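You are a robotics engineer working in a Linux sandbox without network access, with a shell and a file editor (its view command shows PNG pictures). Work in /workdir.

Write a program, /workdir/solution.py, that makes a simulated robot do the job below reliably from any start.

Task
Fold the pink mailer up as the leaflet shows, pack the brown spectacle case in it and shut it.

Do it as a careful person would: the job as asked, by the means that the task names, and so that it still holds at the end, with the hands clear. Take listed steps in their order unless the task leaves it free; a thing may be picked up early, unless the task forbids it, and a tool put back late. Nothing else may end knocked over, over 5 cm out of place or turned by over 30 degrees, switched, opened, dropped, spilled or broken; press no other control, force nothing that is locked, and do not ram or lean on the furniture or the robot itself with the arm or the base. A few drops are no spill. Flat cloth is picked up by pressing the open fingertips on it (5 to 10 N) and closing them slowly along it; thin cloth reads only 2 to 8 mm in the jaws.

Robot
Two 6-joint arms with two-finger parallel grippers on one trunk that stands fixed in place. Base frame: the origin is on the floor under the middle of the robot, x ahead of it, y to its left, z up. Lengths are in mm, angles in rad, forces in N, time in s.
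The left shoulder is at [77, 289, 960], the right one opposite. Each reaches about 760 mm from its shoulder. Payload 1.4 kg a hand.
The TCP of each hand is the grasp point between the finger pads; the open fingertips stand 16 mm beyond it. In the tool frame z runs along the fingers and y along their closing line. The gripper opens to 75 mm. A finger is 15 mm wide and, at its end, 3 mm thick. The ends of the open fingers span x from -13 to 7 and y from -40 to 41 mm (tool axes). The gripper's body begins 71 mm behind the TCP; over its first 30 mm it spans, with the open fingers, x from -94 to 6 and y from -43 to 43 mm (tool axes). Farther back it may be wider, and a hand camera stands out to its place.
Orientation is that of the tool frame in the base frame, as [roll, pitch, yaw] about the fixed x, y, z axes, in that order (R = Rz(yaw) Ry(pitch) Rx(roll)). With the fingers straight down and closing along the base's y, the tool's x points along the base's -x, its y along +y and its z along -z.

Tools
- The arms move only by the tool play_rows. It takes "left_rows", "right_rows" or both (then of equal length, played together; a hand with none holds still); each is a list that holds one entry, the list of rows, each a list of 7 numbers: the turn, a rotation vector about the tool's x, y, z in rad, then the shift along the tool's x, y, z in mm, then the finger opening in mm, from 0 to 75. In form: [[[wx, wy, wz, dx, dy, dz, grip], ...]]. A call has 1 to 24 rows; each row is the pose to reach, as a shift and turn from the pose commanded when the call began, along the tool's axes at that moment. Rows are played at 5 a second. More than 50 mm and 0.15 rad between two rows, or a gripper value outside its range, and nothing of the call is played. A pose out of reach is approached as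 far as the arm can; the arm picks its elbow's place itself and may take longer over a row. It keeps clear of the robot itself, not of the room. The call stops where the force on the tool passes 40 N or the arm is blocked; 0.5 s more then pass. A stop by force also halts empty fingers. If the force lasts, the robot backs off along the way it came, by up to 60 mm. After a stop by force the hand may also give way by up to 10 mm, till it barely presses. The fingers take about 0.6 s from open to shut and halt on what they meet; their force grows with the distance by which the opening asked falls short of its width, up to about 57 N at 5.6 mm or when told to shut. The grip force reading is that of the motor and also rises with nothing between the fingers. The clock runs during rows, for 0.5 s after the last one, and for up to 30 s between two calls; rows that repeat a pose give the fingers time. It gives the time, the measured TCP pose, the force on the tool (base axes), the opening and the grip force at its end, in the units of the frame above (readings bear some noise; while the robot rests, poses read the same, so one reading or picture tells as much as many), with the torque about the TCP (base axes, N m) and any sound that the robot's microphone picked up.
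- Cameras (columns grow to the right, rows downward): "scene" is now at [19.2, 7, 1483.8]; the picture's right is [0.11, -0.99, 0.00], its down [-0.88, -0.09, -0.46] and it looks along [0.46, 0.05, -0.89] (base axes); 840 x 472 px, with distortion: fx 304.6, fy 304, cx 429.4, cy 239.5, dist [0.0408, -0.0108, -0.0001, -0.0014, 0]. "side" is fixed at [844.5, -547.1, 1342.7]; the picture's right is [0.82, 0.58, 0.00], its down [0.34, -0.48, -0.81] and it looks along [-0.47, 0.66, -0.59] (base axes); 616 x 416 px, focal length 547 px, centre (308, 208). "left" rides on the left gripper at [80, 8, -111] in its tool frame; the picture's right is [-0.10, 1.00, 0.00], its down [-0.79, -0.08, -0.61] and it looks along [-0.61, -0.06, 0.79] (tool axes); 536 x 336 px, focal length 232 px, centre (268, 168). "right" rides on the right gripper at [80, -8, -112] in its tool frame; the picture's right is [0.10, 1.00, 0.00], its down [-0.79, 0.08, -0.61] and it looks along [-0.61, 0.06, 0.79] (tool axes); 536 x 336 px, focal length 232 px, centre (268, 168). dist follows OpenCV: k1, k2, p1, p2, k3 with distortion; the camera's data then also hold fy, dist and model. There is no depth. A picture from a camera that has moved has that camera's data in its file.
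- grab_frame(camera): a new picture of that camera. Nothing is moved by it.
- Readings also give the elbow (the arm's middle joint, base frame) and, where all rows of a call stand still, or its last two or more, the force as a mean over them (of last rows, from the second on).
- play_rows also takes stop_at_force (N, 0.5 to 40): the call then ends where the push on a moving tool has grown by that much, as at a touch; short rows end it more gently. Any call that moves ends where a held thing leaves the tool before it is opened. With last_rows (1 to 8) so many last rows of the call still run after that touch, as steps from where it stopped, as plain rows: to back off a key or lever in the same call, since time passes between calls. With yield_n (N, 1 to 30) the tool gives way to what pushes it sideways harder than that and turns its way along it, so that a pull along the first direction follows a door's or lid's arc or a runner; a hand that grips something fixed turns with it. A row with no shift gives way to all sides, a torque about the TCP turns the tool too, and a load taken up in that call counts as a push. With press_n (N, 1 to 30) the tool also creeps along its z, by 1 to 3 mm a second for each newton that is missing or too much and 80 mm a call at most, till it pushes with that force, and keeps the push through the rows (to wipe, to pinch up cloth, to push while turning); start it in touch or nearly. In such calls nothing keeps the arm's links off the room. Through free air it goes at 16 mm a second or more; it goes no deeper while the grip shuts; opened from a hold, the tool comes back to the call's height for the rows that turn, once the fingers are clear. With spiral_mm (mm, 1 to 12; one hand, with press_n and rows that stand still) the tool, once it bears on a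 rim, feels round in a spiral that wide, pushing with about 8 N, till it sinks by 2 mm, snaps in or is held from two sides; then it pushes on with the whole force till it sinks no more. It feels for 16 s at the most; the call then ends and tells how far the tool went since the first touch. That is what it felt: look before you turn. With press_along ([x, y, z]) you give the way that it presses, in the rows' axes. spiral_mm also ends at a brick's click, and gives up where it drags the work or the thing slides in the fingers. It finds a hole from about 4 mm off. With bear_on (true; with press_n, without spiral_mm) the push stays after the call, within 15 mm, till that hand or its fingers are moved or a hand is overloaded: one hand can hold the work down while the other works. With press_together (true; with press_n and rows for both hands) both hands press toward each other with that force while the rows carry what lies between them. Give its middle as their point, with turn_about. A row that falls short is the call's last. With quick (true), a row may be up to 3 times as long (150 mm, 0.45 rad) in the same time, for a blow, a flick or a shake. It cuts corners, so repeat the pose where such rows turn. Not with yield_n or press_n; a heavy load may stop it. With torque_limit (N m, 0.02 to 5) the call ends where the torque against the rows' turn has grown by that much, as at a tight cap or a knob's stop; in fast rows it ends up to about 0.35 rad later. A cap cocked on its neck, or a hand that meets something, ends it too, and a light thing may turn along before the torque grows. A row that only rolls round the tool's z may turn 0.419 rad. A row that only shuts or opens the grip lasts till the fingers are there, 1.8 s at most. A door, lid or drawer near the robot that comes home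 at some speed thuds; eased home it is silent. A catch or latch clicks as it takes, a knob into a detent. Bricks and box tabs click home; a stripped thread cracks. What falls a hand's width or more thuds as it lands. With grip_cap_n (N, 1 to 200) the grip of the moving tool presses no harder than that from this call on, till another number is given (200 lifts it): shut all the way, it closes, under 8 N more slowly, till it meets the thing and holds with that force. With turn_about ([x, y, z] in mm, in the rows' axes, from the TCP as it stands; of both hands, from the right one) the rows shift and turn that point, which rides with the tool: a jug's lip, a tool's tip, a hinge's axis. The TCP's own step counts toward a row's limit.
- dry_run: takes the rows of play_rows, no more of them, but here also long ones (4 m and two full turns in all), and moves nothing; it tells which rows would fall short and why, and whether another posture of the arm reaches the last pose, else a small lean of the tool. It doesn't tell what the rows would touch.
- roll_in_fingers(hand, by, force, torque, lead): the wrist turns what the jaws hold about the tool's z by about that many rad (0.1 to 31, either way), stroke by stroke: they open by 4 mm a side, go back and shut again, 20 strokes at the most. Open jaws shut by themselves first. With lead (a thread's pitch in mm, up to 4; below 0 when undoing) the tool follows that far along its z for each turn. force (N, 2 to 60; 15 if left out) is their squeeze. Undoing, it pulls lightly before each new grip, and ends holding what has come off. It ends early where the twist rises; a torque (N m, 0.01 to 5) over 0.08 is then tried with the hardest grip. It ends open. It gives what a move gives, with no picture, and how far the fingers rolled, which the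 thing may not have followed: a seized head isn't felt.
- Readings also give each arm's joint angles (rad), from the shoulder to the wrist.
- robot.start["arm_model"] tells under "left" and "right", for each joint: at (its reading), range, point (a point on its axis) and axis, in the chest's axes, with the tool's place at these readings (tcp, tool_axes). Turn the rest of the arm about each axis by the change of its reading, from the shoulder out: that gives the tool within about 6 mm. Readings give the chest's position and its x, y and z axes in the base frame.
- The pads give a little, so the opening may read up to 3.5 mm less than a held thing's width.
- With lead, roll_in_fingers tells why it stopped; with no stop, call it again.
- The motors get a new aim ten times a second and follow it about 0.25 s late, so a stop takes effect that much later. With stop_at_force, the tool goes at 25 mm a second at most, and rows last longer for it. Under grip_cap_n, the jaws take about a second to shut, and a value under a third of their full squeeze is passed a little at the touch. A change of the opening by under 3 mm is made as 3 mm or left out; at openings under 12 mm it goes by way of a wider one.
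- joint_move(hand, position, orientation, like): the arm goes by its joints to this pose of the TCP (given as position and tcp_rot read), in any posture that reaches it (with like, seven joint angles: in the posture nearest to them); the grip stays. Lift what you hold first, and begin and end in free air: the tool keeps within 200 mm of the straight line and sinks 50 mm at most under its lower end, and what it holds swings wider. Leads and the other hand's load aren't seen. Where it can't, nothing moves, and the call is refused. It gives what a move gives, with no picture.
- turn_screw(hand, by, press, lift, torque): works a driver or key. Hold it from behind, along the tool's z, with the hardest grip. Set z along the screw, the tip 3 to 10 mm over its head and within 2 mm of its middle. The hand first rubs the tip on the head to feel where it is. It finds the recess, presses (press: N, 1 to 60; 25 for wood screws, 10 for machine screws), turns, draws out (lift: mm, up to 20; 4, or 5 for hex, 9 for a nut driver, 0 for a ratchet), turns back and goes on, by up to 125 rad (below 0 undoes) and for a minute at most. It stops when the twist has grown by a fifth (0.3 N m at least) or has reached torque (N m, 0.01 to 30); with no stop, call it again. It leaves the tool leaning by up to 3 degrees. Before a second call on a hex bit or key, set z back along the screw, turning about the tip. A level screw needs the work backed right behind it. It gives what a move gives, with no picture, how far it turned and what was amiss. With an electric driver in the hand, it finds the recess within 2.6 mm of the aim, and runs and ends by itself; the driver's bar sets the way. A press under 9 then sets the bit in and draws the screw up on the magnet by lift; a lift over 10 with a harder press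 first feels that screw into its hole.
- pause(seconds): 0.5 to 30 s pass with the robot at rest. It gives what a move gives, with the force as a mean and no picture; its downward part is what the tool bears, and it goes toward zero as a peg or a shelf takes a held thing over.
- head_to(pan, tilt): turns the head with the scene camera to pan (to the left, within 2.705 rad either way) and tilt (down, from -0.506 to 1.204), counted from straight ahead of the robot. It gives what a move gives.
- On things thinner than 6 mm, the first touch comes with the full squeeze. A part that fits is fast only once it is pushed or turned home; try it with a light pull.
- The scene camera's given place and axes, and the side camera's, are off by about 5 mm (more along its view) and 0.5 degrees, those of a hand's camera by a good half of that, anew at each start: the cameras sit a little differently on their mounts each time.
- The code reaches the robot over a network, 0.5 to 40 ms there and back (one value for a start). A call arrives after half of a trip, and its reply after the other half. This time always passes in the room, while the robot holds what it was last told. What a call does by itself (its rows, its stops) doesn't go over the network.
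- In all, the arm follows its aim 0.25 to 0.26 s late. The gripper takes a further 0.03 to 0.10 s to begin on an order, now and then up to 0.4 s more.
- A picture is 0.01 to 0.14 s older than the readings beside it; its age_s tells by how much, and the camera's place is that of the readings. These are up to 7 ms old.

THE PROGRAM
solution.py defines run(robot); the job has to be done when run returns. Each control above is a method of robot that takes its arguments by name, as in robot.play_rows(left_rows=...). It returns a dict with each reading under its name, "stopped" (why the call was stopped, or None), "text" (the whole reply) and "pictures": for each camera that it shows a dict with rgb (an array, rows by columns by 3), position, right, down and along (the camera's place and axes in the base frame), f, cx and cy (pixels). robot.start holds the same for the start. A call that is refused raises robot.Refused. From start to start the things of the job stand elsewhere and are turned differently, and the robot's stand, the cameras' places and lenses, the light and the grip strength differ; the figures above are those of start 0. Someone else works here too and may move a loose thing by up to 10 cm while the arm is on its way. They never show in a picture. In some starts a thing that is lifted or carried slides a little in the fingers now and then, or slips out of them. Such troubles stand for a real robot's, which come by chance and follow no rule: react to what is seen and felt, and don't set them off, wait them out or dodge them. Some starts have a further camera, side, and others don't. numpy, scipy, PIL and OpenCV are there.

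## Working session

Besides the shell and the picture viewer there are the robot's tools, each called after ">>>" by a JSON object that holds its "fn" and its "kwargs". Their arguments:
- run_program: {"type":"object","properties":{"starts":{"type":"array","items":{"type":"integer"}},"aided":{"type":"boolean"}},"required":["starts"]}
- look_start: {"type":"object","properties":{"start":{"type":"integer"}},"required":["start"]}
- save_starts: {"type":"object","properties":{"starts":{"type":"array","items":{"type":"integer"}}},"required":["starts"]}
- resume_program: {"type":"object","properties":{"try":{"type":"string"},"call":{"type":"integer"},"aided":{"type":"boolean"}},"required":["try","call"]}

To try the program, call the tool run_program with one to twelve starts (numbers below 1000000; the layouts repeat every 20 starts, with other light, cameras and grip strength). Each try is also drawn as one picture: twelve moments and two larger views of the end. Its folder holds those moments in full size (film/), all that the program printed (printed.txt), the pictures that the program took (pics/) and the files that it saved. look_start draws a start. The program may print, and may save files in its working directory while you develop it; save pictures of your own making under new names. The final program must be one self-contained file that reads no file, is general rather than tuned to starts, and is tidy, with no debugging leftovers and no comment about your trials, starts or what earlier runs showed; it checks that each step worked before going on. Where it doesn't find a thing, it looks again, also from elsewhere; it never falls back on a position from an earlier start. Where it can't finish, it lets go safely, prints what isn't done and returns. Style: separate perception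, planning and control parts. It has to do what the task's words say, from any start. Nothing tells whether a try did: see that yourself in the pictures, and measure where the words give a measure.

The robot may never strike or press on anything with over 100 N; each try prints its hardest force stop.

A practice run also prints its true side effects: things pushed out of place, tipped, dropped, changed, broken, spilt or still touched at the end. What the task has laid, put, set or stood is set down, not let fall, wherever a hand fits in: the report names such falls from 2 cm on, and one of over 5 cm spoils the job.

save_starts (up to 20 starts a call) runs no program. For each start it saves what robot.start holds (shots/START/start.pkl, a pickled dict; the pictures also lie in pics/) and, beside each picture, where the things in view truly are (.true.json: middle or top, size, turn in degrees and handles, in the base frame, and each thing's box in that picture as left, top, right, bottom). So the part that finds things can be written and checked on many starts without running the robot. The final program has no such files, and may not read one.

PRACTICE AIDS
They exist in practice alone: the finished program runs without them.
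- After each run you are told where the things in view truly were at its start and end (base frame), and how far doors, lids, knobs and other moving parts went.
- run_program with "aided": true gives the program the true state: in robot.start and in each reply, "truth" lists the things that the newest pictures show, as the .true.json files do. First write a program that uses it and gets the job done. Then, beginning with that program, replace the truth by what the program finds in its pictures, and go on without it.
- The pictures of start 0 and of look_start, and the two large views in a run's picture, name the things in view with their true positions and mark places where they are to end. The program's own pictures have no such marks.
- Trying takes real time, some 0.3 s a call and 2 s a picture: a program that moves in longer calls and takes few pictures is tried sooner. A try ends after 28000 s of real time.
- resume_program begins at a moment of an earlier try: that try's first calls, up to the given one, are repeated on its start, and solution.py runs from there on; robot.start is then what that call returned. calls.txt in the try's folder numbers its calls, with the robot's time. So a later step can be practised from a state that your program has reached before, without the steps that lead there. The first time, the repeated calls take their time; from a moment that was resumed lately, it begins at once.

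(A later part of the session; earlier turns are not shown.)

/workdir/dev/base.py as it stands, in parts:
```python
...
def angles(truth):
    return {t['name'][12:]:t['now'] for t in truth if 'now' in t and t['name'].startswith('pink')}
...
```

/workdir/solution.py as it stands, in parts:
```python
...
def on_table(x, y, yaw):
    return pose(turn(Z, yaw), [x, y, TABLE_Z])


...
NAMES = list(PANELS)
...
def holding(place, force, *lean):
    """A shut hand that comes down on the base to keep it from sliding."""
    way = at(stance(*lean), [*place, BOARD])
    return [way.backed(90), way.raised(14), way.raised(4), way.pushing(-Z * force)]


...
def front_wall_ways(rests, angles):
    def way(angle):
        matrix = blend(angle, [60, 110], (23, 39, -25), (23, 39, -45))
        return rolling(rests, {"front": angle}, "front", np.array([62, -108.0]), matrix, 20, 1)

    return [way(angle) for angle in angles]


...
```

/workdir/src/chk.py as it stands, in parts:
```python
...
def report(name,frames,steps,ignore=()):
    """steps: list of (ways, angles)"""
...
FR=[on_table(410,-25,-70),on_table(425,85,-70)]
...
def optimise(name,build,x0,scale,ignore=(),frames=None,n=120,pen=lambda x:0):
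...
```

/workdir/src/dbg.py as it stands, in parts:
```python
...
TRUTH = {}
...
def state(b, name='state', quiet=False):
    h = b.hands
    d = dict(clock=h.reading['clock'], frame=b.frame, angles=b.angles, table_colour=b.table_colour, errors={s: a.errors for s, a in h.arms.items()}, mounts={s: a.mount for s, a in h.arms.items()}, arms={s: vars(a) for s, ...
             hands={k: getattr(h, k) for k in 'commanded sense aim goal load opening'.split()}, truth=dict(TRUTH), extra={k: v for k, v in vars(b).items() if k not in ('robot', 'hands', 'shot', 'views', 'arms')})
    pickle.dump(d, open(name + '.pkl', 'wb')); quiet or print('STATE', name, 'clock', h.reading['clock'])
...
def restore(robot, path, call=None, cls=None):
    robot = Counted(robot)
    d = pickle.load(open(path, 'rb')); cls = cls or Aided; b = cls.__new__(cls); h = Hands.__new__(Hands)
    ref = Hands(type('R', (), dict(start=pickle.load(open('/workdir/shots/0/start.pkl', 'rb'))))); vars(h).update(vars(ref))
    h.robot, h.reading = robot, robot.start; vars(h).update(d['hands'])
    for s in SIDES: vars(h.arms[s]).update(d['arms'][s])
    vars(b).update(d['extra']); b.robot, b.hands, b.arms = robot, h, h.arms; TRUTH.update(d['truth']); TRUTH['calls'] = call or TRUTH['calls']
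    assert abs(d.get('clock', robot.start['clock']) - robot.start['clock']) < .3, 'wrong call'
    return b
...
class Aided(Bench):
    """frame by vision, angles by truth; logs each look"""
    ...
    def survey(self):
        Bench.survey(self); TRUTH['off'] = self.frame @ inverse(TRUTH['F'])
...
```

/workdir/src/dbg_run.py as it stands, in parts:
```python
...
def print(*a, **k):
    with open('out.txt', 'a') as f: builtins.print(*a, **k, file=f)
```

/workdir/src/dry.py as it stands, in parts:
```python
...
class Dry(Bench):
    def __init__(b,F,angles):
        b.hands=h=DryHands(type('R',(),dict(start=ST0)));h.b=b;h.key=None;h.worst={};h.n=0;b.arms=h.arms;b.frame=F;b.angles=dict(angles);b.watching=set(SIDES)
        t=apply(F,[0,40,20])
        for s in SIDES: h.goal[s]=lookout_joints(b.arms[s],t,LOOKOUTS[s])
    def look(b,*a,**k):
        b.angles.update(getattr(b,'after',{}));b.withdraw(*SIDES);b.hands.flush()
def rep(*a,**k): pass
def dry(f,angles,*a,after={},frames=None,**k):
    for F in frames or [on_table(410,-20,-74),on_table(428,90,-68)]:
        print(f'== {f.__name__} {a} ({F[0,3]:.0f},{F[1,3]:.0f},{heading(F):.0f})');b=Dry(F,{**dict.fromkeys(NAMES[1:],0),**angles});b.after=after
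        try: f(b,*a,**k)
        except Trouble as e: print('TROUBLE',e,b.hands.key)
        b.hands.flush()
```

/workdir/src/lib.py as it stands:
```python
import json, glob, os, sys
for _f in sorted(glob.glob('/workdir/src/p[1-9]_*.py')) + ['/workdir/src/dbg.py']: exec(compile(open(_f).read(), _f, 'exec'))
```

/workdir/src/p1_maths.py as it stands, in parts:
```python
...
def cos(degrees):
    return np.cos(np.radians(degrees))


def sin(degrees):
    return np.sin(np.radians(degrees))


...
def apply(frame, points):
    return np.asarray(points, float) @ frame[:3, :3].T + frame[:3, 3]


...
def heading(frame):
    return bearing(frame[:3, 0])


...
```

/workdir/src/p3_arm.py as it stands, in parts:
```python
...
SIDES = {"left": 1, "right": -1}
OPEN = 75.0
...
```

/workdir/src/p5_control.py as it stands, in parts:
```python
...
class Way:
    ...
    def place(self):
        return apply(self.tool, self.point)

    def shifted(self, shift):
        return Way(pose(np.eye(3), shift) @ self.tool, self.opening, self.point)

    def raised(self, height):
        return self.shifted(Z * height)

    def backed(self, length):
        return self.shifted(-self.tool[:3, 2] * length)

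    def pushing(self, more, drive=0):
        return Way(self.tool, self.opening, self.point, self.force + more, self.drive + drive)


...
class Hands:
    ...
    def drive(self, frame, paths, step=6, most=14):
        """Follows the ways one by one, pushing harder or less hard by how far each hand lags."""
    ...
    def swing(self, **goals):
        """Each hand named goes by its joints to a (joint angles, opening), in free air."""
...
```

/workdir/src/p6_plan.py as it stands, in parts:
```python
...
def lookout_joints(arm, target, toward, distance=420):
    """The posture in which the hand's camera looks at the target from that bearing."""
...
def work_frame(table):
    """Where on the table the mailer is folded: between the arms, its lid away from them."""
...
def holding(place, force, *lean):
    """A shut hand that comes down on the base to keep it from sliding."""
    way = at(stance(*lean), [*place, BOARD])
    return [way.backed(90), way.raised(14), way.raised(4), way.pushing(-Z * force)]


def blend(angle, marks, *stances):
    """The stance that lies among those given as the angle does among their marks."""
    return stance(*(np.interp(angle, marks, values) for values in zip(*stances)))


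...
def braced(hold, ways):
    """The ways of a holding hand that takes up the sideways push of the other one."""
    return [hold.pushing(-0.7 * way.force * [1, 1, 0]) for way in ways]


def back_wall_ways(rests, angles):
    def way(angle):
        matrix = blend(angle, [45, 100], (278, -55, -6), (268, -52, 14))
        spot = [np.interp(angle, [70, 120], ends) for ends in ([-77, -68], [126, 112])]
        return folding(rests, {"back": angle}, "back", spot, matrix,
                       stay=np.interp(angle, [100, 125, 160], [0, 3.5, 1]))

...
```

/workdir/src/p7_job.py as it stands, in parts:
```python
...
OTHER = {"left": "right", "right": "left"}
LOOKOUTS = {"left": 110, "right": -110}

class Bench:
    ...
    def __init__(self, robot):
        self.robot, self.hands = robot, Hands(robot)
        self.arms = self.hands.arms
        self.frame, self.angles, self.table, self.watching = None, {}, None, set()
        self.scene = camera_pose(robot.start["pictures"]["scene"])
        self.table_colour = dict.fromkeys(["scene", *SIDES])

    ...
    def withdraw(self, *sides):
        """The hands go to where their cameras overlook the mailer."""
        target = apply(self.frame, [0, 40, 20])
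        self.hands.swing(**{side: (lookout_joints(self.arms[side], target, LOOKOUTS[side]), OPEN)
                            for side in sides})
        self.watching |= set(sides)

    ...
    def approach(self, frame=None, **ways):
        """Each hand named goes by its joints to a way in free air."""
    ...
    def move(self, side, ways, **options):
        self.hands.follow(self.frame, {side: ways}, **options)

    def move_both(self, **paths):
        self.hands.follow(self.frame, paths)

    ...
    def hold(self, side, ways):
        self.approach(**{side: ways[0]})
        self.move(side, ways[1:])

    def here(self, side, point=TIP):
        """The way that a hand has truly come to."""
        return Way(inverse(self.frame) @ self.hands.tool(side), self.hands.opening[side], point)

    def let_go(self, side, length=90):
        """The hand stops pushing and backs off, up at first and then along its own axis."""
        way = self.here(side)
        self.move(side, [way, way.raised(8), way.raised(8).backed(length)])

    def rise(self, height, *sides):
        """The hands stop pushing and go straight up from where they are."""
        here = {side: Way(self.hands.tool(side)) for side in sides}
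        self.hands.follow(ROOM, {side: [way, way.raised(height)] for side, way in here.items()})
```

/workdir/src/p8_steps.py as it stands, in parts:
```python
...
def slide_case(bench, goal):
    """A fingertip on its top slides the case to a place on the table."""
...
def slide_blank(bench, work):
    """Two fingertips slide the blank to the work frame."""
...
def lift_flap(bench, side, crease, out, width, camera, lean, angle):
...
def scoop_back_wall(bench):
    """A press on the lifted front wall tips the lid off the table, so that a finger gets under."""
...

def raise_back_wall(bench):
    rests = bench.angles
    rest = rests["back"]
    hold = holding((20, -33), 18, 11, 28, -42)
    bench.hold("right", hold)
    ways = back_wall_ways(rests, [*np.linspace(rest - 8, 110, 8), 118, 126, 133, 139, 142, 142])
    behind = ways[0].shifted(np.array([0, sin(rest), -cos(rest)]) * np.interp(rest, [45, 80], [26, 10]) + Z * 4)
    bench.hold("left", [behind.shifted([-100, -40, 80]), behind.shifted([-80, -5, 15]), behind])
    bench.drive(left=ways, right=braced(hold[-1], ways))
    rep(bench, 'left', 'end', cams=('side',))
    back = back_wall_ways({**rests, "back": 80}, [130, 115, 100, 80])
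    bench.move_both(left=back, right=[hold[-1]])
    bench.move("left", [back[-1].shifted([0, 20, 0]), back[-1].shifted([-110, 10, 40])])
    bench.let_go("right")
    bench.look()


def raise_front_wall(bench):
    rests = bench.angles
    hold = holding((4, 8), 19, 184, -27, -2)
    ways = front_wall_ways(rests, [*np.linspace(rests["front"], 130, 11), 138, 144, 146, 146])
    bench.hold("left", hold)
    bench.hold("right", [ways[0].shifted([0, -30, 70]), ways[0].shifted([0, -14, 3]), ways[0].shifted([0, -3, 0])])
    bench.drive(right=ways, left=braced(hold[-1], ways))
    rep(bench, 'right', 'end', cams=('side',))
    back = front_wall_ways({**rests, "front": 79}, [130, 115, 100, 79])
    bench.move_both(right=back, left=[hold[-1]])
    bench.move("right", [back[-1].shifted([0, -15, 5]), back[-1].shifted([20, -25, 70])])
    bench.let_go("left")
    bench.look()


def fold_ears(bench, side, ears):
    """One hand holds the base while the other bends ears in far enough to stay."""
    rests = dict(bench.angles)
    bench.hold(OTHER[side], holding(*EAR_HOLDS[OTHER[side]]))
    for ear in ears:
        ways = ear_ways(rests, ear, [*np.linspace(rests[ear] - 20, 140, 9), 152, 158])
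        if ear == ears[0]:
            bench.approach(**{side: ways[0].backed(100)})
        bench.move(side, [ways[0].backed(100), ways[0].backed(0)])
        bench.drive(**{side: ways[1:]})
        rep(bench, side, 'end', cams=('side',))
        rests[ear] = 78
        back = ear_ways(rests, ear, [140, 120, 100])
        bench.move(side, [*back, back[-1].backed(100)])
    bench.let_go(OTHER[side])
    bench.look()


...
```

View /tmp/a.png

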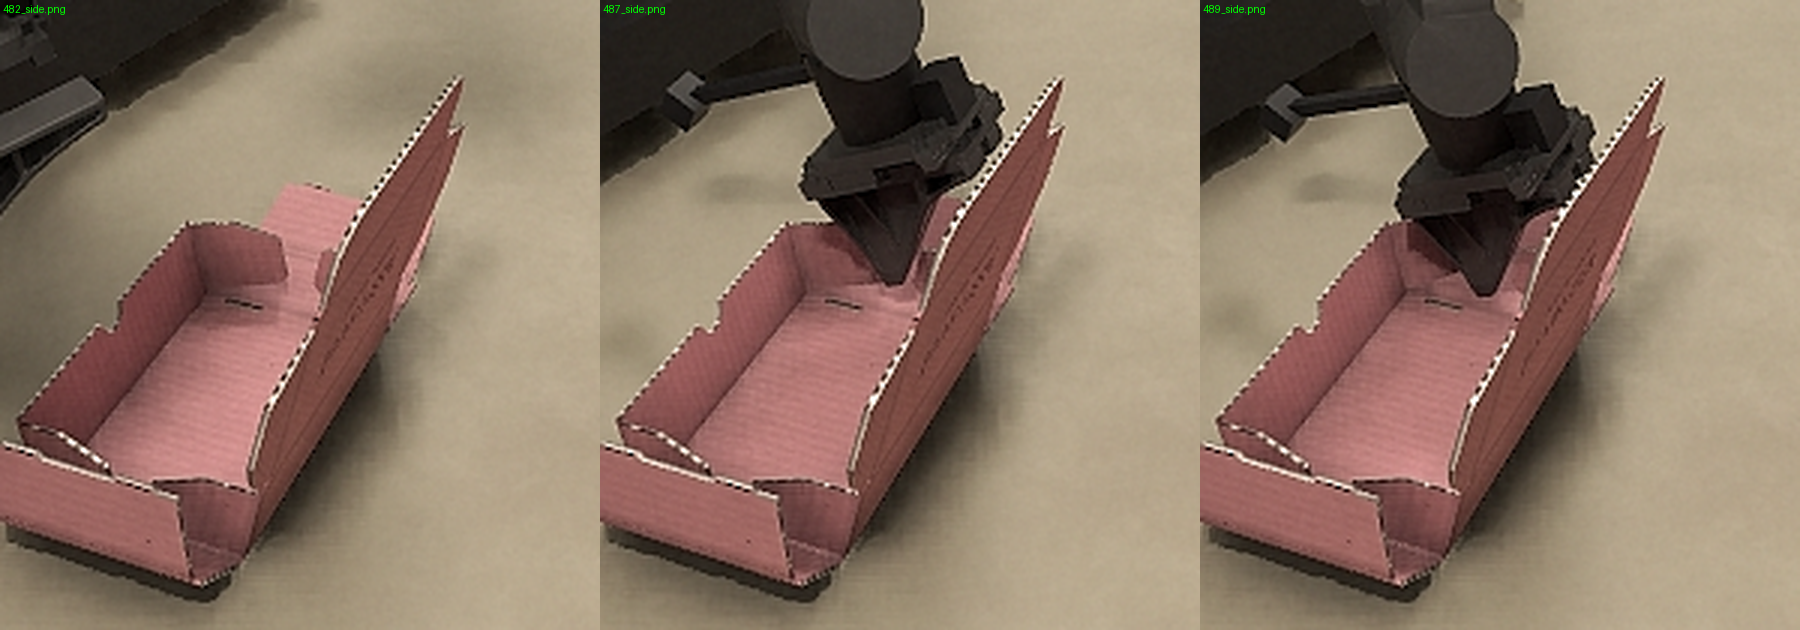

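```bash
cd /workdir/src; sed -n '/^def roll_up_ways/,/^def [a-z_]*(/p' ../runs/042_start0/solution.py; sed -n '/^def astride/,/^def pinning/p' ../runs/042_start0/solution.py | head -70; cat > /tmp/f1.py <<'E'
exec(open('/workdir/src/chk.py').read())
FR[:]=[on_table(410,-20,-74),on_table(428,90,-68)]
R={**dict.fromkeys(NAMES[1:],0),'front':17,'back':90,'lid':0,'left inner':19,'right inner':19,'left back ear':-35,'right back ear':-35}
def build(x):
    h=holding((x[3],x[4]),19,*x[:3])
    st=[({'left':h[0]},R)]
    for a in (17,60,100,130,160):
        e=-np.interp(a,[135,150,160],[0,40,75])
        st.append(({'left':h[-1],'right':front_wall_ways(R,[a])[0]},{**R,'front':a,'left front ear':e,'right front ear':e}))
    return st
for x0 in ([184,-27,-2,4,10],[184,-27,-8,0,10],[230,-27,-8,0,12]):
    optimise('hold',build,x0,[10,5,4,8,3],('r:front','r:right front ear'),n=80,pen=lambda x:.1*abs(x[3]-10))
E
python3 /tmp/f1.py
```

```text
def roll_up_ways(rests, side):
    """The back of the inner finger pushes the side flap's edge up and in, until it's nearly level."""
    names, s = [f"{side} {part}" for part in ("outer", "top", "inner")], -SIDES[side]
    first, ways = np.array([rests[name] for name in names]), []
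    for total, *angles in through([(20, 0, 0, 20), (48, 1, 6, 41), (90, 24, 13, 53), (135, 60, 13, 62),
                                   (160, 80, 13, 67)], 14):
        matrix = blend(total, [30, 90, 135], (270, 0, -8), (270, 8 * s, -28), (270, 25 * s, -30))
        way = rolling(rests, dict(zip(names, np.maximum(angles, first))), names[2],
                      np.array([206.5 * s, 0]), matrix, 60, depth=21, back=True)
        ways.append(way.raised(max(0, 4 - apply(way.tool, TIP)[2])).pushing(way.force, way.drive))
    return ways


def astride(side, out, height, opening, lean, press=0, along=0):
def astride(side, out, height, opening, lean, press=0, along=0):
    """Jaws astride a side wall, placed by the tip of the outer finger."""
    s = -SIDES[side]
    matrix = turn(Y, lean * s) @ stance(270, 0, -30)
    return at(matrix, [out * s, along, height], pad(matrix, X * s, opening), opening,
              force=-Z * press, drive=-Z)


def roll_over_ways(side):
    """The outer finger backs the outer wall while the inner one takes the inner wall down."""
    return [astride(side, *row) for row in (
        (120, 44, 52, 26, 1), (109, 45, 44, 26, 1), (100.5, 46, 38, 26, 1), (100.5, 42, 37, 17, 3),
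        (100.5, 36, 33, 10, 4), (100.5, 29, 27, 4, 4), (100.5, 24, 23, 0, 3))]


def crimp_way(side, press, brace):
    """The inner finger's pad lies on the wall's top strip, the outer fingertip backs the wall."""
    way = astride(side, 99.5, 27, 30, 55, press, -30)
    return Way(way.tool, way.opening, way.point, way.force + X * SIDES[side] * brace, X * SIDES[side])


def latch_ways(rests, side):
    """Shut fingers from across the base push the inner wall's foot to its slots."""
    s, ways = -SIDES[side], []
    matrix = stance(270 - 79 * s, -44 * s, -13)
    for total, top, force in ((212, 35, 0), (226, 45, 2), (240, 58, 3), (253, 70, 4), (264, 80, 6),
                              (271, 88, 9), (271, 88, 12)):
        folds = {f"{side} outer": 90, f"{side} top": top, f"{side} inner": total - 90 - top}
        frame = panel_poses({**rests, **folds})[NAMES.index(f"{side} inner")]
        ways.append(at(matrix, apply(frame, [192 * s, 18, -4]), force=frame[:3, 2] * force, drive=frame[:3, 2]))
    return ways


def pinning(rests, side, press=12):
== hold [179, -29, -5, 12, 6] -8
  (410,-20,-74) rlim=12@3 rbeam=15@5 rtab=19@1 r:front=-1@1 arms=6@5 l:front=3@5 l:left front ear=7@5 r:right front ear=-5@5
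  (428,90,-68) rtab=19@1 r:front=-1@1 arms=6@5 l:front=3@5 l:left front ear=7@5 r:right front ear=-5@5
== hold [182, -26, -8, -2, 13] -7
  (410,-20,-74) l:lid=6@1 rlim=12@3 rbeam=15@5 rtab=19@1 r:front=-1@1 arms=13@5 l:front=5@5 r:right front ear=-5@5
  (428,90,-68) l:lid=6@1 rtab=19@1 r:front=-1@1 arms=13@5 l:front=5@5 r:right front ear=-5@5
== hold [181, -28, -8, 3, 14] -7
  (410,-20,-74) l:lid=6@1 rlim=12@3 rbeam=15@5 rtab=19@1 r:front=-1@1 arms=11@5 l:front=5@5 r:right front ear=-5@5
  (428,90,-68) l:lid=6@1 rtab=19@1 r:front=-1@1 arms=11@5 l:front=5@5 r:right front ear=-5@5
```

```bash
cd /workdir/src; python3 - <<'E'
s=open('p8_steps.py').read()
old=s[s.index("def raise_back_wall(bench):"):s.index("def fold_ears")]
new='''def raise_back_wall(bench):
    """Folds the back wall far over; the holding hand steps out from under the lid for the last part."""
    rests = bench.angles
    rest = rests["back"]
    hold = holding((20, -33), 18, 11, 28, -42)
    aside = [hold[2], hold[1].backed(25), hold[1].backed(25).shifted([150, 0, 10])]
    bench.hold("right", hold)
    ways = back_wall_ways(rests, [*np.linspace(rest - 8, 110, 8), 118, 126, 133, 139, 142])
    behind = ways[0].shifted(np.array([0, sin(rest), -cos(rest)]) * np.interp(rest, [45, 80], [26, 10]) + Z * 4)
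    bench.hold("left", [behind.shifted([-100, -40, 80]), behind.shifted([-80, -5, 15]), behind])
    bench.drive(left=ways, right=braced(hold[-1], ways))
    bench.move("right", aside)
    rep(bench, 'left', 'aside', cams=())
    bench.drive(left=back_wall_ways(rests, [148, 154, 159, 163, 163]))
    rep(bench, 'left', 'end', cams=())
    back = back_wall_ways({**rests, "back": 90}, [150, 138, 125, 112, 100, 88])
    bench.move("left", back[:2])
    bench.move("right", [*aside[::-1], hold[-1]])
    rep(bench, 'left', 'in', cams=())
    bench.move("left", [*back[2:], back[-1].shifted([0, 22, 0]), back[-1].shifted([0, 40, 35]), back[-1].shifted([-110, 25, 60])])
    bench.let_go("right")
    bench.look()


def raise_front_wall(bench):
    rests = bench.angles
    hold = holding((0, 13), 19, 182, -26, -8)
    ways = front_wall_ways(rests, [*np.linspace(rests["front"], 130, 10), 140, 148, 156, 163, 168, 168])
    bench.hold("left", hold)
    bench.hold("right", [ways[0].shifted([0, -30, 70]), ways[0].shifted([0, -14, 3]), ways[0].shifted([0, -3, 0])])
    bench.drive(right=ways, left=braced(hold[-1], ways))
    rep(bench, 'right', 'end', cams=())
    back = front_wall_ways({**rests, "front": 90}, [145, 130, 115, 100, 88])
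    bench.move_both(right=back, left=[hold[-1]])
    bench.move("right", [back[-1].shifted([0, -15, 5]), back[-1].shifted([20, -25, 70])])
    bench.let_go("left")
    bench.look()


'''
s=s.replace(old,new)
open('p8_steps.py','w').write(s)
s=open('p6_plan.py').read()
s=s.replace("stay=np.interp(angle, [100, 125, 160], [0, 3.5, 1]))","stay=np.interp(angle, [100, 125, 142, 165], [0, 3.5, 4.5, 2.5]))")
s=s.replace("([-77, -68], [126, 112])","([-77, -68], [126, 110])")
open('p6_plan.py','w').write(s)
E
cat > /tmp/f2.py <<'E'
exec(open('/workdir/src/dry.py').read())
R={'front':17,'back':38,'lid':0,'left inner':17,'right inner':19}
dry(raise_back_wall,R,after={'back':90,'left back ear':-37,'right back ear':-37})
dry(raise_front_wall,{**R,'back':90,'left back ear':-37,'right back ear':-37},after={'front':90})
F=on_table(410,-20,-74)
for a in (138,142,150,160):
    hold = holding((20, -33), 18, 11, 28, -42)
    aside = [hold[2], hold[1].backed(25), hold[1].backed(25).shifted([75, 0, 5]),hold[1].backed(25).shifted([150, 0, 10])]
    e=-np.interp(a,[135,150,160],[0,40,75])
    for w in aside[3 if a>145 else 0:]:
        report(a,[F],[({'right':w,'left':back_wall_ways(R,[a])[0]},{**R,'back':a,'left back ear':e,'right back ear':e})])
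E
python3 /tmp/f2.py
```

```text
== raise_back_wall () (410,-20,-74)
  raise_back_wall:102 n54 llim=2@1 rlim=5@41 rbeam=10@46 r:front=-0@54
  raise_back_wall:105 n25 lleaf=-26@18 l:lid=6@25 l:LW=-12@24
  raise_back_wall:106 n33 lleaf=3@1 l:lid=-5@4 l:LBE=4@33 l:LW=-12@7 rbeam=18@1 r:front=-0@1
  raise_back_wall:107 n21 rlim=11@15 rbeam=12@7 r:front=0@1
  raise_back_wall:109 n5 ltab=7@4 l:lid=7@4 l:LBE=-8@4 l:LW=-7@4
  raise_back_wall:112 n3 l:LBE=-5@1 l:LW=-7@1
  raise_back_wall:113 n22 rlim=11@7 rbeam=12@15 r:front=-0@22
  raise_back_wall:115 n24 lleaf=18@24 l:LW=-9@3
  raise_back_wall:116 n14 rlim=5@14 rbeam=8@9 r:front=-0@1
  raise_back_wall:117 n28 llim=1@28 rlim=2@28 r:tuck=4@19
== raise_back_wall () (428,90,-68)
  raise_back_wall:102 n45 llim=4@1 r:front=-0@45
  raise_back_wall:105 n26 lleaf=10@19 l:lid=6@26 l:LW=-12@25
  raise_back_wall:106 n33 l:lid=-5@4 l:LBE=4@33 l:LW=-12@7 r:front=-0@1
  raise_back_wall:107 n21 r:front=0@1
  raise_back_wall:109 n5 ltab=7@4 l:lid=7@4 l:LBE=-8@4 l:LW=-7@4
  raise_back_wall:112 n3 l:LBE=-5@1 l:LW=-7@1
  raise_back_wall:113 n22 r:front=-0@22
  raise_back_wall:115 n24 l:LW=-9@3
  raise_back_wall:116 n14 r:front=-0@1
  raise_back_wall:117 n21 llim=4@21
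== raise_front_wall () (410,-20,-74)
  raise_front_wall:124 n37 rlim=3@1 llim=6@13 l:lid=6@35 l:tuck=-5@21
  raise_front_wall:125 n23 rlim=9@19 rbeam=13@21 r:front=1@23
  raise_front_wall:126 n27 l:lid=6@1 rlim=11@16 rbeam=13@26 r:front=-4@2 r:RFE=4@26 arms=11@25
  raise_front_wall:129 n6 l:lid=6@1 rlim=12@5 rbeam=15@1 arms=13@1
  raise_front_wall:130 n8 rlim=10@3
  raise_front_wall:131 n14 l:lid=6@1
  raise_front_wall:132 n26 llim=1@26 l:lid=-11@5 l:tuck=-12@5 l:LW=-0@7 rlim=2@26 arms=17@7
== raise_front_wall () (428,90,-68)
  raise_front_wall:124 n39 rlim=10@13 llim=8@14 l:lid=1@20 l:tuck=-9@22 l:LW=2@20
  raise_front_wall:125 n23 r:front=1@23
  raise_front_wall:126 n27 l:lid=6@1 r:front=-4@2 r:RFE=4@26 arms=11@25
  raise_front_wall:129 n6 l:lid=6@1 arms=13@1
  raise_front_wall:131 n14 l:lid=6@1
  raise_front_wall:132 n20 llim=4@20 l:lid=-8@1 l:tuck=-9@1 l:LW=2@5 arms=17@3
== 138
  (410,-20,-74) rlim=21@0 rbeam=18@0 rtab=17@0 r:front=2@0 r:lid=5@0 r:tuck=3@0 l:back=-1@0 l:lid=-2@0 l:left wing=1@0
== 138
  (410,-20,-74) rlim=16@0 rbeam=12@0 r:lid=-2@0 r:tuck=-4@0 l:back=-1@0 l:lid=-2@0 l:left wing=1@0
== 138
  (410,-20,-74) rlim=11@0 r:tuck=-7@0 l:back=-1@0 l:lid=-2@0 l:left wing=1@0
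== 138
  (410,-20,-74) rlim=13@0 l:back=-1@0 l:lid=-2@0 l:left wing=1@0
== 142
  (410,-20,-74) rlim=21@0 rbeam=18@0 rtab=17@0 r:front=2@0 r:lid=-6@0 r:tuck=-9@0 ltab=24@0 l:back=-1@0 l:lid=-2@0 l:left back ear=5@0 l:left wing=1@0
== 142
  (410,-20,-74) rlim=16@0 rbeam=12@0 r:lid=-1@0 r:tuck=-18@0 ltab=24@0 l:back=-1@0 l:lid=-2@0 l:left back ear=5@0 l:left wing=1@0
== 142
  (410,-20,-74) rlim=11@0 r:tuck=-7@0 ltab=24@0 l:back=-1@0 l:lid=-2@0 l:left back ear=5@0 l:left wing=1@0
== 142
  (410,-20,-74) rlim=13@0 ltab=24@0 l:back=-1@0 l:lid=-2@0 l:left back ear=5@0 l:left wing=1@0
== 150
  (410,-20,-74) rlim=13@0 ltab=18@0 l:back=-1@0 l:lid=-2@0 l:left back ear=-4@0 l:left wing=2@0
== 160
  (410,-20,-74) rlim=13@0 ltab=9@0 l:back=-1@0 l:lid=-2@0 l:left back ear=-10@0 l:left wing=2@0
```

```bash
cd /workdir/src; python3 - <<'E'
s=open('p8_steps.py').read()
s=s.replace("aside = [hold[2], hold[1].backed(25), hold[1].backed(25).shifted([150, 0, 10])]","aside = [hold[2], hold[2].shifted([15, 0, 5]), hold[2].shifted([160, 0, 10])]")
s=s.replace("118, 126, 133, 139, 142])","118, 125, 131, 135])")
s=s.replace("[148, 154, 159, 163, 163]","[142, 149, 155, 160, 164, 164]")
s=s.replace("[150, 138, 125, 112, 100, 88]","[148, 134, 122, 110, 99, 88]")
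open('p8_steps.py','w').write(s)
s=open('p6_plan.py').read()
s=s.replace("matrix = blend(angle, [45, 100], (278, -55, -6), (268, -52, 14))","matrix = blend(angle, [45, 100, 135, 160], (278, -55, -6), (268, -52, 14), (268, -46, 14), (268, -24, 8))")
s=s.replace("[100, 125, 142, 165], [0, 3.5, 4.5, 2.5]","[100, 125, 135, 165], [0, 3.5, 4.8, 2.5]")
open('p6_plan.py','w').write(s)
s=open('p7_job.py').read()
s=s.replace('LOOKOUTS = {"left": 110, "right": -110}','LOOKOUTS = {"left": 205, "right": -30}')
s=s.replace('''        target = apply(self.frame, [0, 40, 20])
        self.hands.swing(**{side: (lookout_joints(self.arms[side], target, LOOKOUTS[side]), OPEN)
                            for side in sides})''','''        target, yaw = apply(self.frame, [0, 20, 20]), heading(self.frame)
        self.hands.swing(**{side: (lookout_joints(self.arms[side], target, yaw + LOOKOUTS[side]), OPEN)
                            for side in sides})''')
open('p7_job.py','w').write(s)
s=open('dry.py').read()
s=s.replace("t=apply(F,[0,40,20])","t=apply(F,[0,20,20])").replace("t,LOOKOUTS[s])","t,heading(F)+LOOKOUTS[s])")
open('dry.py','w').write(s)
E
python3 /tmp/f2.py
```

```text
== raise_back_wall () (410,-20,-74)
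  raise_back_wall:102 n54 llim=6@1 rlim=5@41 rbeam=10@46 r:front=-0@54
  raise_back_wall:105 n25 lleaf=-26@18 l:lid=6@25 l:LW=-12@24
  raise_back_wall:106 n31 lleaf=3@1 l:lid=-5@4 l:LW=-12@7 rbeam=18@1 r:front=-0@1
  raise_back_wall:107 n20 rbeam=18@1 r:front=0@1 r:RI=1@20 r:RFE=6@9
  raise_back_wall:109 n8 l:LW=-4@1
  raise_back_wall:112 n4 l:LW=-6@4
  raise_back_wall:113 n21 rbeam=18@21 r:front=-0@21 r:RI=1@1 r:RFE=6@11
  raise_back_wall:115 n20 lleaf=18@20 l:LW=-8@1
  raise_back_wall:116 n14 rlim=5@14 rbeam=8@9 r:front=-0@1
  raise_back_wall:117 n27 llim=6@27 rlim=3@27
== raise_back_wall () (428,90,-68)
  raise_back_wall:102 n45 llim=8@1 r:front=-0@45
  raise_back_wall:105 n26 lleaf=10@19 l:lid=6@26 l:LW=-12@25
  raise_back_wall:106 n31 l:lid=-5@4 l:LW=-12@7 r:front=-0@1
  raise_back_wall:107 n20 r:front=0@1 r:RI=1@20 r:RFE=6@9
  raise_back_wall:109 n8 l:LW=-4@1
  raise_back_wall:112 n4 l:LW=-6@4
  raise_back_wall:113 n21 r:front=-0@21 r:RI=1@1 r:RFE=6@11
  raise_back_wall:115 n20 l:LW=-8@1
  raise_back_wall:116 n14 r:front=-0@1
  raise_back_wall:117 n23 llim=8@23 rlim=11@23
== raise_front_wall () (410,-20,-74)
  raise_front_wall:124 n33 rlim=4@1 l:lid=6@31
  raise_front_wall:125 n23 rlim=9@19 rbeam=13@21 r:front=1@23
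  raise_front_wall:126 n27 l:lid=6@1 rlim=11@16 rbeam=13@26 r:front=-4@2 r:RFE=4@26 arms=11@25
  raise_front_wall:129 n6 l:lid=6@1 rlim=12@5 rbeam=15@1 arms=13@1
  raise_front_wall:130 n8 rlim=10@3
  raise_front_wall:131 n14 l:lid=6@1
  raise_front_wall:132 n26 llim=6@26 l:lid=2@1 l:tuck=-6@7 l:LW=3@1 rlim=3@26 arms=15@5
== raise_front_wall () (428,90,-68)
  raise_front_wall:124 n35 rlim=10@13 l:lid=6@33 l:tuck=7@20
  raise_front_wall:125 n23 r:front=1@23
  raise_front_wall:126 n27 l:lid=6@1 r:front=-4@2 r:RFE=4@26 arms=11@25
  raise_front_wall:129 n6 l:lid=6@1 arms=13@1
  raise_front_wall:131 n14 l:lid=6@1
  raise_front_wall:132 n22 llim=8@22 l:lid=1@1 l:tuck=-7@5 l:LW=3@1 rlim=11@22 arms=19@3
== 138
  (410,-20,-74) rlim=21@0 rbeam=18@0 rtab=17@0 r:front=2@0 r:lid=5@0 r:tuck=3@0 l:back=-0@0 l:lid=-2@0 l:left wing=3@0
== 138
  (410,-20,-74) rlim=16@0 rbeam=12@0 r:lid=-2@0 r:tuck=-4@0 l:back=-0@0 l:lid=-2@0 l:left wing=3@0
== 138
  (410,-20,-74) rlim=11@0 r:tuck=-7@0 l:back=-0@0 l:lid=-2@0 l:left wing=3@0
== 138
  (410,-20,-74) rlim=13@0 l:back=-0@0 l:lid=-2@0 l:left wing=3@0
== 142
  (410,-20,-74) rlim=21@0 rbeam=18@0 rtab=17@0 r:front=2@0 r:lid=-6@0 r:tuck=-9@0 l:back=-0@0 l:lid=-2@0 l:left wing=4@0
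== 142
  (410,-20,-74) rlim=16@0 rbeam=12@0 r:lid=-1@0 r:tuck=-18@0 l:back=-0@0 l:lid=-2@0 l:left wing=4@0
== 142
  (410,-20,-74) rlim=11@0 r:tuck=-7@0 l:back=-0@0 l:lid=-2@0 l:left wing=4@0
== 142
  (410,-20,-74) rlim=13@0 l:back=-0@0 l:lid=-2@0 l:left wing=4@0
== 150
  (410,-20,-74) rlim=13@0 l:back=-1@0 l:lid=-2@0 l:left wing=6@0
== 160
  (410,-20,-74) rlim=13@0 l:back=-0@0 l:lid=-2@0 l:left back ear=-3@0
```

```bash
cd /workdir/src; python3 - <<'E'
s=open('p8_steps.py').read()
s=s.replace("hold[2].shifted([160, 0, 10])]","hold[2].shifted([160, 0, 22])]")
import re
s=s.replace("bench.let_go(","bench.leave(")
open('p8_steps.py','w').write(s)
s=open('p6_plan.py').read()
s=s.replace("""    return [way.backed(90), way.raised(14), way.raised(4), way.pushing(-Z * force)]""","""    above = way.backed(90)
    return [above.shifted(-Y * max(above.place()[1] + 30, 0)), way.raised(14), way.raised(4),
            way.pushing(-Z * force)]""")
open('p6_plan.py','w').write(s)
s=open('p7_job.py').read()
s=s.replace("""        self.approach(**{side: ways[0]})
        self.move(side, ways[1:])
""","""        self.approach(**{side: ways[0]})
        self.move(side, ways[1:])
        self.entries[side] = ways[:-1]
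""")
old=s[s.index("    def let_go("):s.index("    def rise(")]
s=s.replace(old,'''    def leave(self, side):
        """The hand stops pushing, lifts a little and goes out by the way that it came."""
        way = self.here(side)
        self.move(side, [way, way.raised(8), self.entries[side][0]])

''')
s=s.replace("self.frame, self.angles, self.table, self.watching = None, {}, None, set()","self.frame, self.angles, self.table = None, {}, None\n        self.watching, self.entries = set(), {}")
open('p7_job.py','w').write(s)
s=open('dry.py').read()
s=s.replace("b.watching=set(SIDES)","b.watching=set(SIDES);b.entries={}")
open('dry.py','w').write(s)
s=open('dbg.py').read()
s=s.replace("    vars(b).update(d['extra']);","    b.entries = {}; vars(b).update(d['extra']);")
s=s.replace("if k not in ('robot', 'hands', 'shot', 'views', 'arms')","if k not in ('robot', 'hands', 'shot', 'views', 'arms', 'entries')")
open('dbg.py','w').write(s)
E
python3 /tmp/f2.py | head -42 | grep -v "^== 1\|(410,-20,-74) r"
cat > x_a.py <<'E'
def run(robot):
    b = Aided(robot); b.survey()
    try:
        work = work_frame(b.table); print('work', work[:2, 3])
        slide_case(b, apply(work, [314, 104, 0]))
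    except Trouble as e: print('TROUBLE', e)
    try:
        slide_blank(b, work)
        for k in range(4):
            if b.angles.get('front', 0) < 15: lift_flap(b, 'left', (-40, -56.5), -Y, 51.5, 180, 20, 42)
        for side, s in SIDES.items():
            for k in range(3):
                if b.angles.get(side + ' inner', 0) < 14: lift_flap(b, side, (-149.5 * s, 0), -X * s, 57, 270, 15, 48)
        TRUTH['verbose'] = 1
        scoop_back_wall(b)
        raise_back_wall(b)
        raise_front_wall(b)
    except Trouble as e: print('TROUBLE', e)
E
./mk x_a.py
```

```text
== raise_back_wall () (410,-20,-74)
  raise_back_wall:102 n54 llim=6@1 rlim=5@41 rbeam=10@46 r:front=-0@54
  raise_back_wall:105 n25 lleaf=-26@18 l:lid=6@25 l:LW=-12@24
  raise_back_wall:106 n31 lleaf=3@1 l:lid=-5@4 l:LW=-12@7 rbeam=18@1 r:front=-0@1
  raise_back_wall:107 n20 rbeam=18@1 r:front=0@1 r:RFE=7@9
  raise_back_wall:109 n8 l:LW=-4@1
  raise_back_wall:112 n4 l:LW=-6@4
  raise_back_wall:113 n21 rbeam=18@21 r:front=-0@21
  raise_back_wall:115 n20 lleaf=18@20 l:LW=-8@1
  raise_back_wall:116 n14 rlim=5@14 rbeam=6@9 r:front=-0@1
  raise_back_wall:117 n27 llim=6@27 rlim=3@27 r:front=7@1 r:tuck=5@17
== raise_back_wall () (428,90,-68)
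  raise_back_wall:102 n45 llim=8@1 r:front=-0@45
  raise_back_wall:105 n26 lleaf=10@19 l:lid=6@26 l:LW=-12@25
  raise_back_wall:106 n31 l:lid=-5@4 l:LW=-12@7 r:front=-0@1
  raise_back_wall:107 n20 r:front=0@1 r:RFE=7@9
  raise_back_wall:109 n8 l:LW=-4@1
  raise_back_wall:112 n4 l:LW=-6@4
  raise_back_wall:113 n21 r:front=-0@21
  raise_back_wall:115 n20 l:LW=-8@1
  raise_back_wall:116 n14 r:front=-0@1
  raise_back_wall:117 n23 llim=8@23 rlim=11@23
== raise_front_wall () (410,-20,-74)
  raise_front_wall:124 n34 rlim=4@1 l:lid=6@33
  raise_front_wall:125 n23 rlim=9@19 rbeam=13@21 r:front=1@23
  raise_front_wall:126 n27 l:lid=6@1 rlim=11@16 rbeam=13@26 r:front=-4@2 r:RFE=4@26 arms=11@25
  raise_front_wall:129 n6 l:lid=6@1 rlim=12@5 rbeam=15@1 arms=13@1
  raise_front_wall:130 n8 rlim=10@3
  raise_front_wall:131 n14 l:lid=6@1
  raise_front_wall:132 n26 llim=6@26 rlim=3@26 arms=12@5
== raise_front_wall () (428,90,-68)
  raise_front_wall:124 n36 rlim=10@13 l:lid=6@35
  raise_front_wall:125 n23 r:front=1@23
  raise_front_wall:126 n27 l:lid=6@1 r:front=-4@2 r:RFE=4@26 arms=11@25
  raise_front_wall:129 n6 l:lid=6@1 arms=13@1
  raise_front_wall:131 n14 l:lid=6@1
  raise_front_wall:132 n22 llim=8@22 rlim=11@22 arms=16@3
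```

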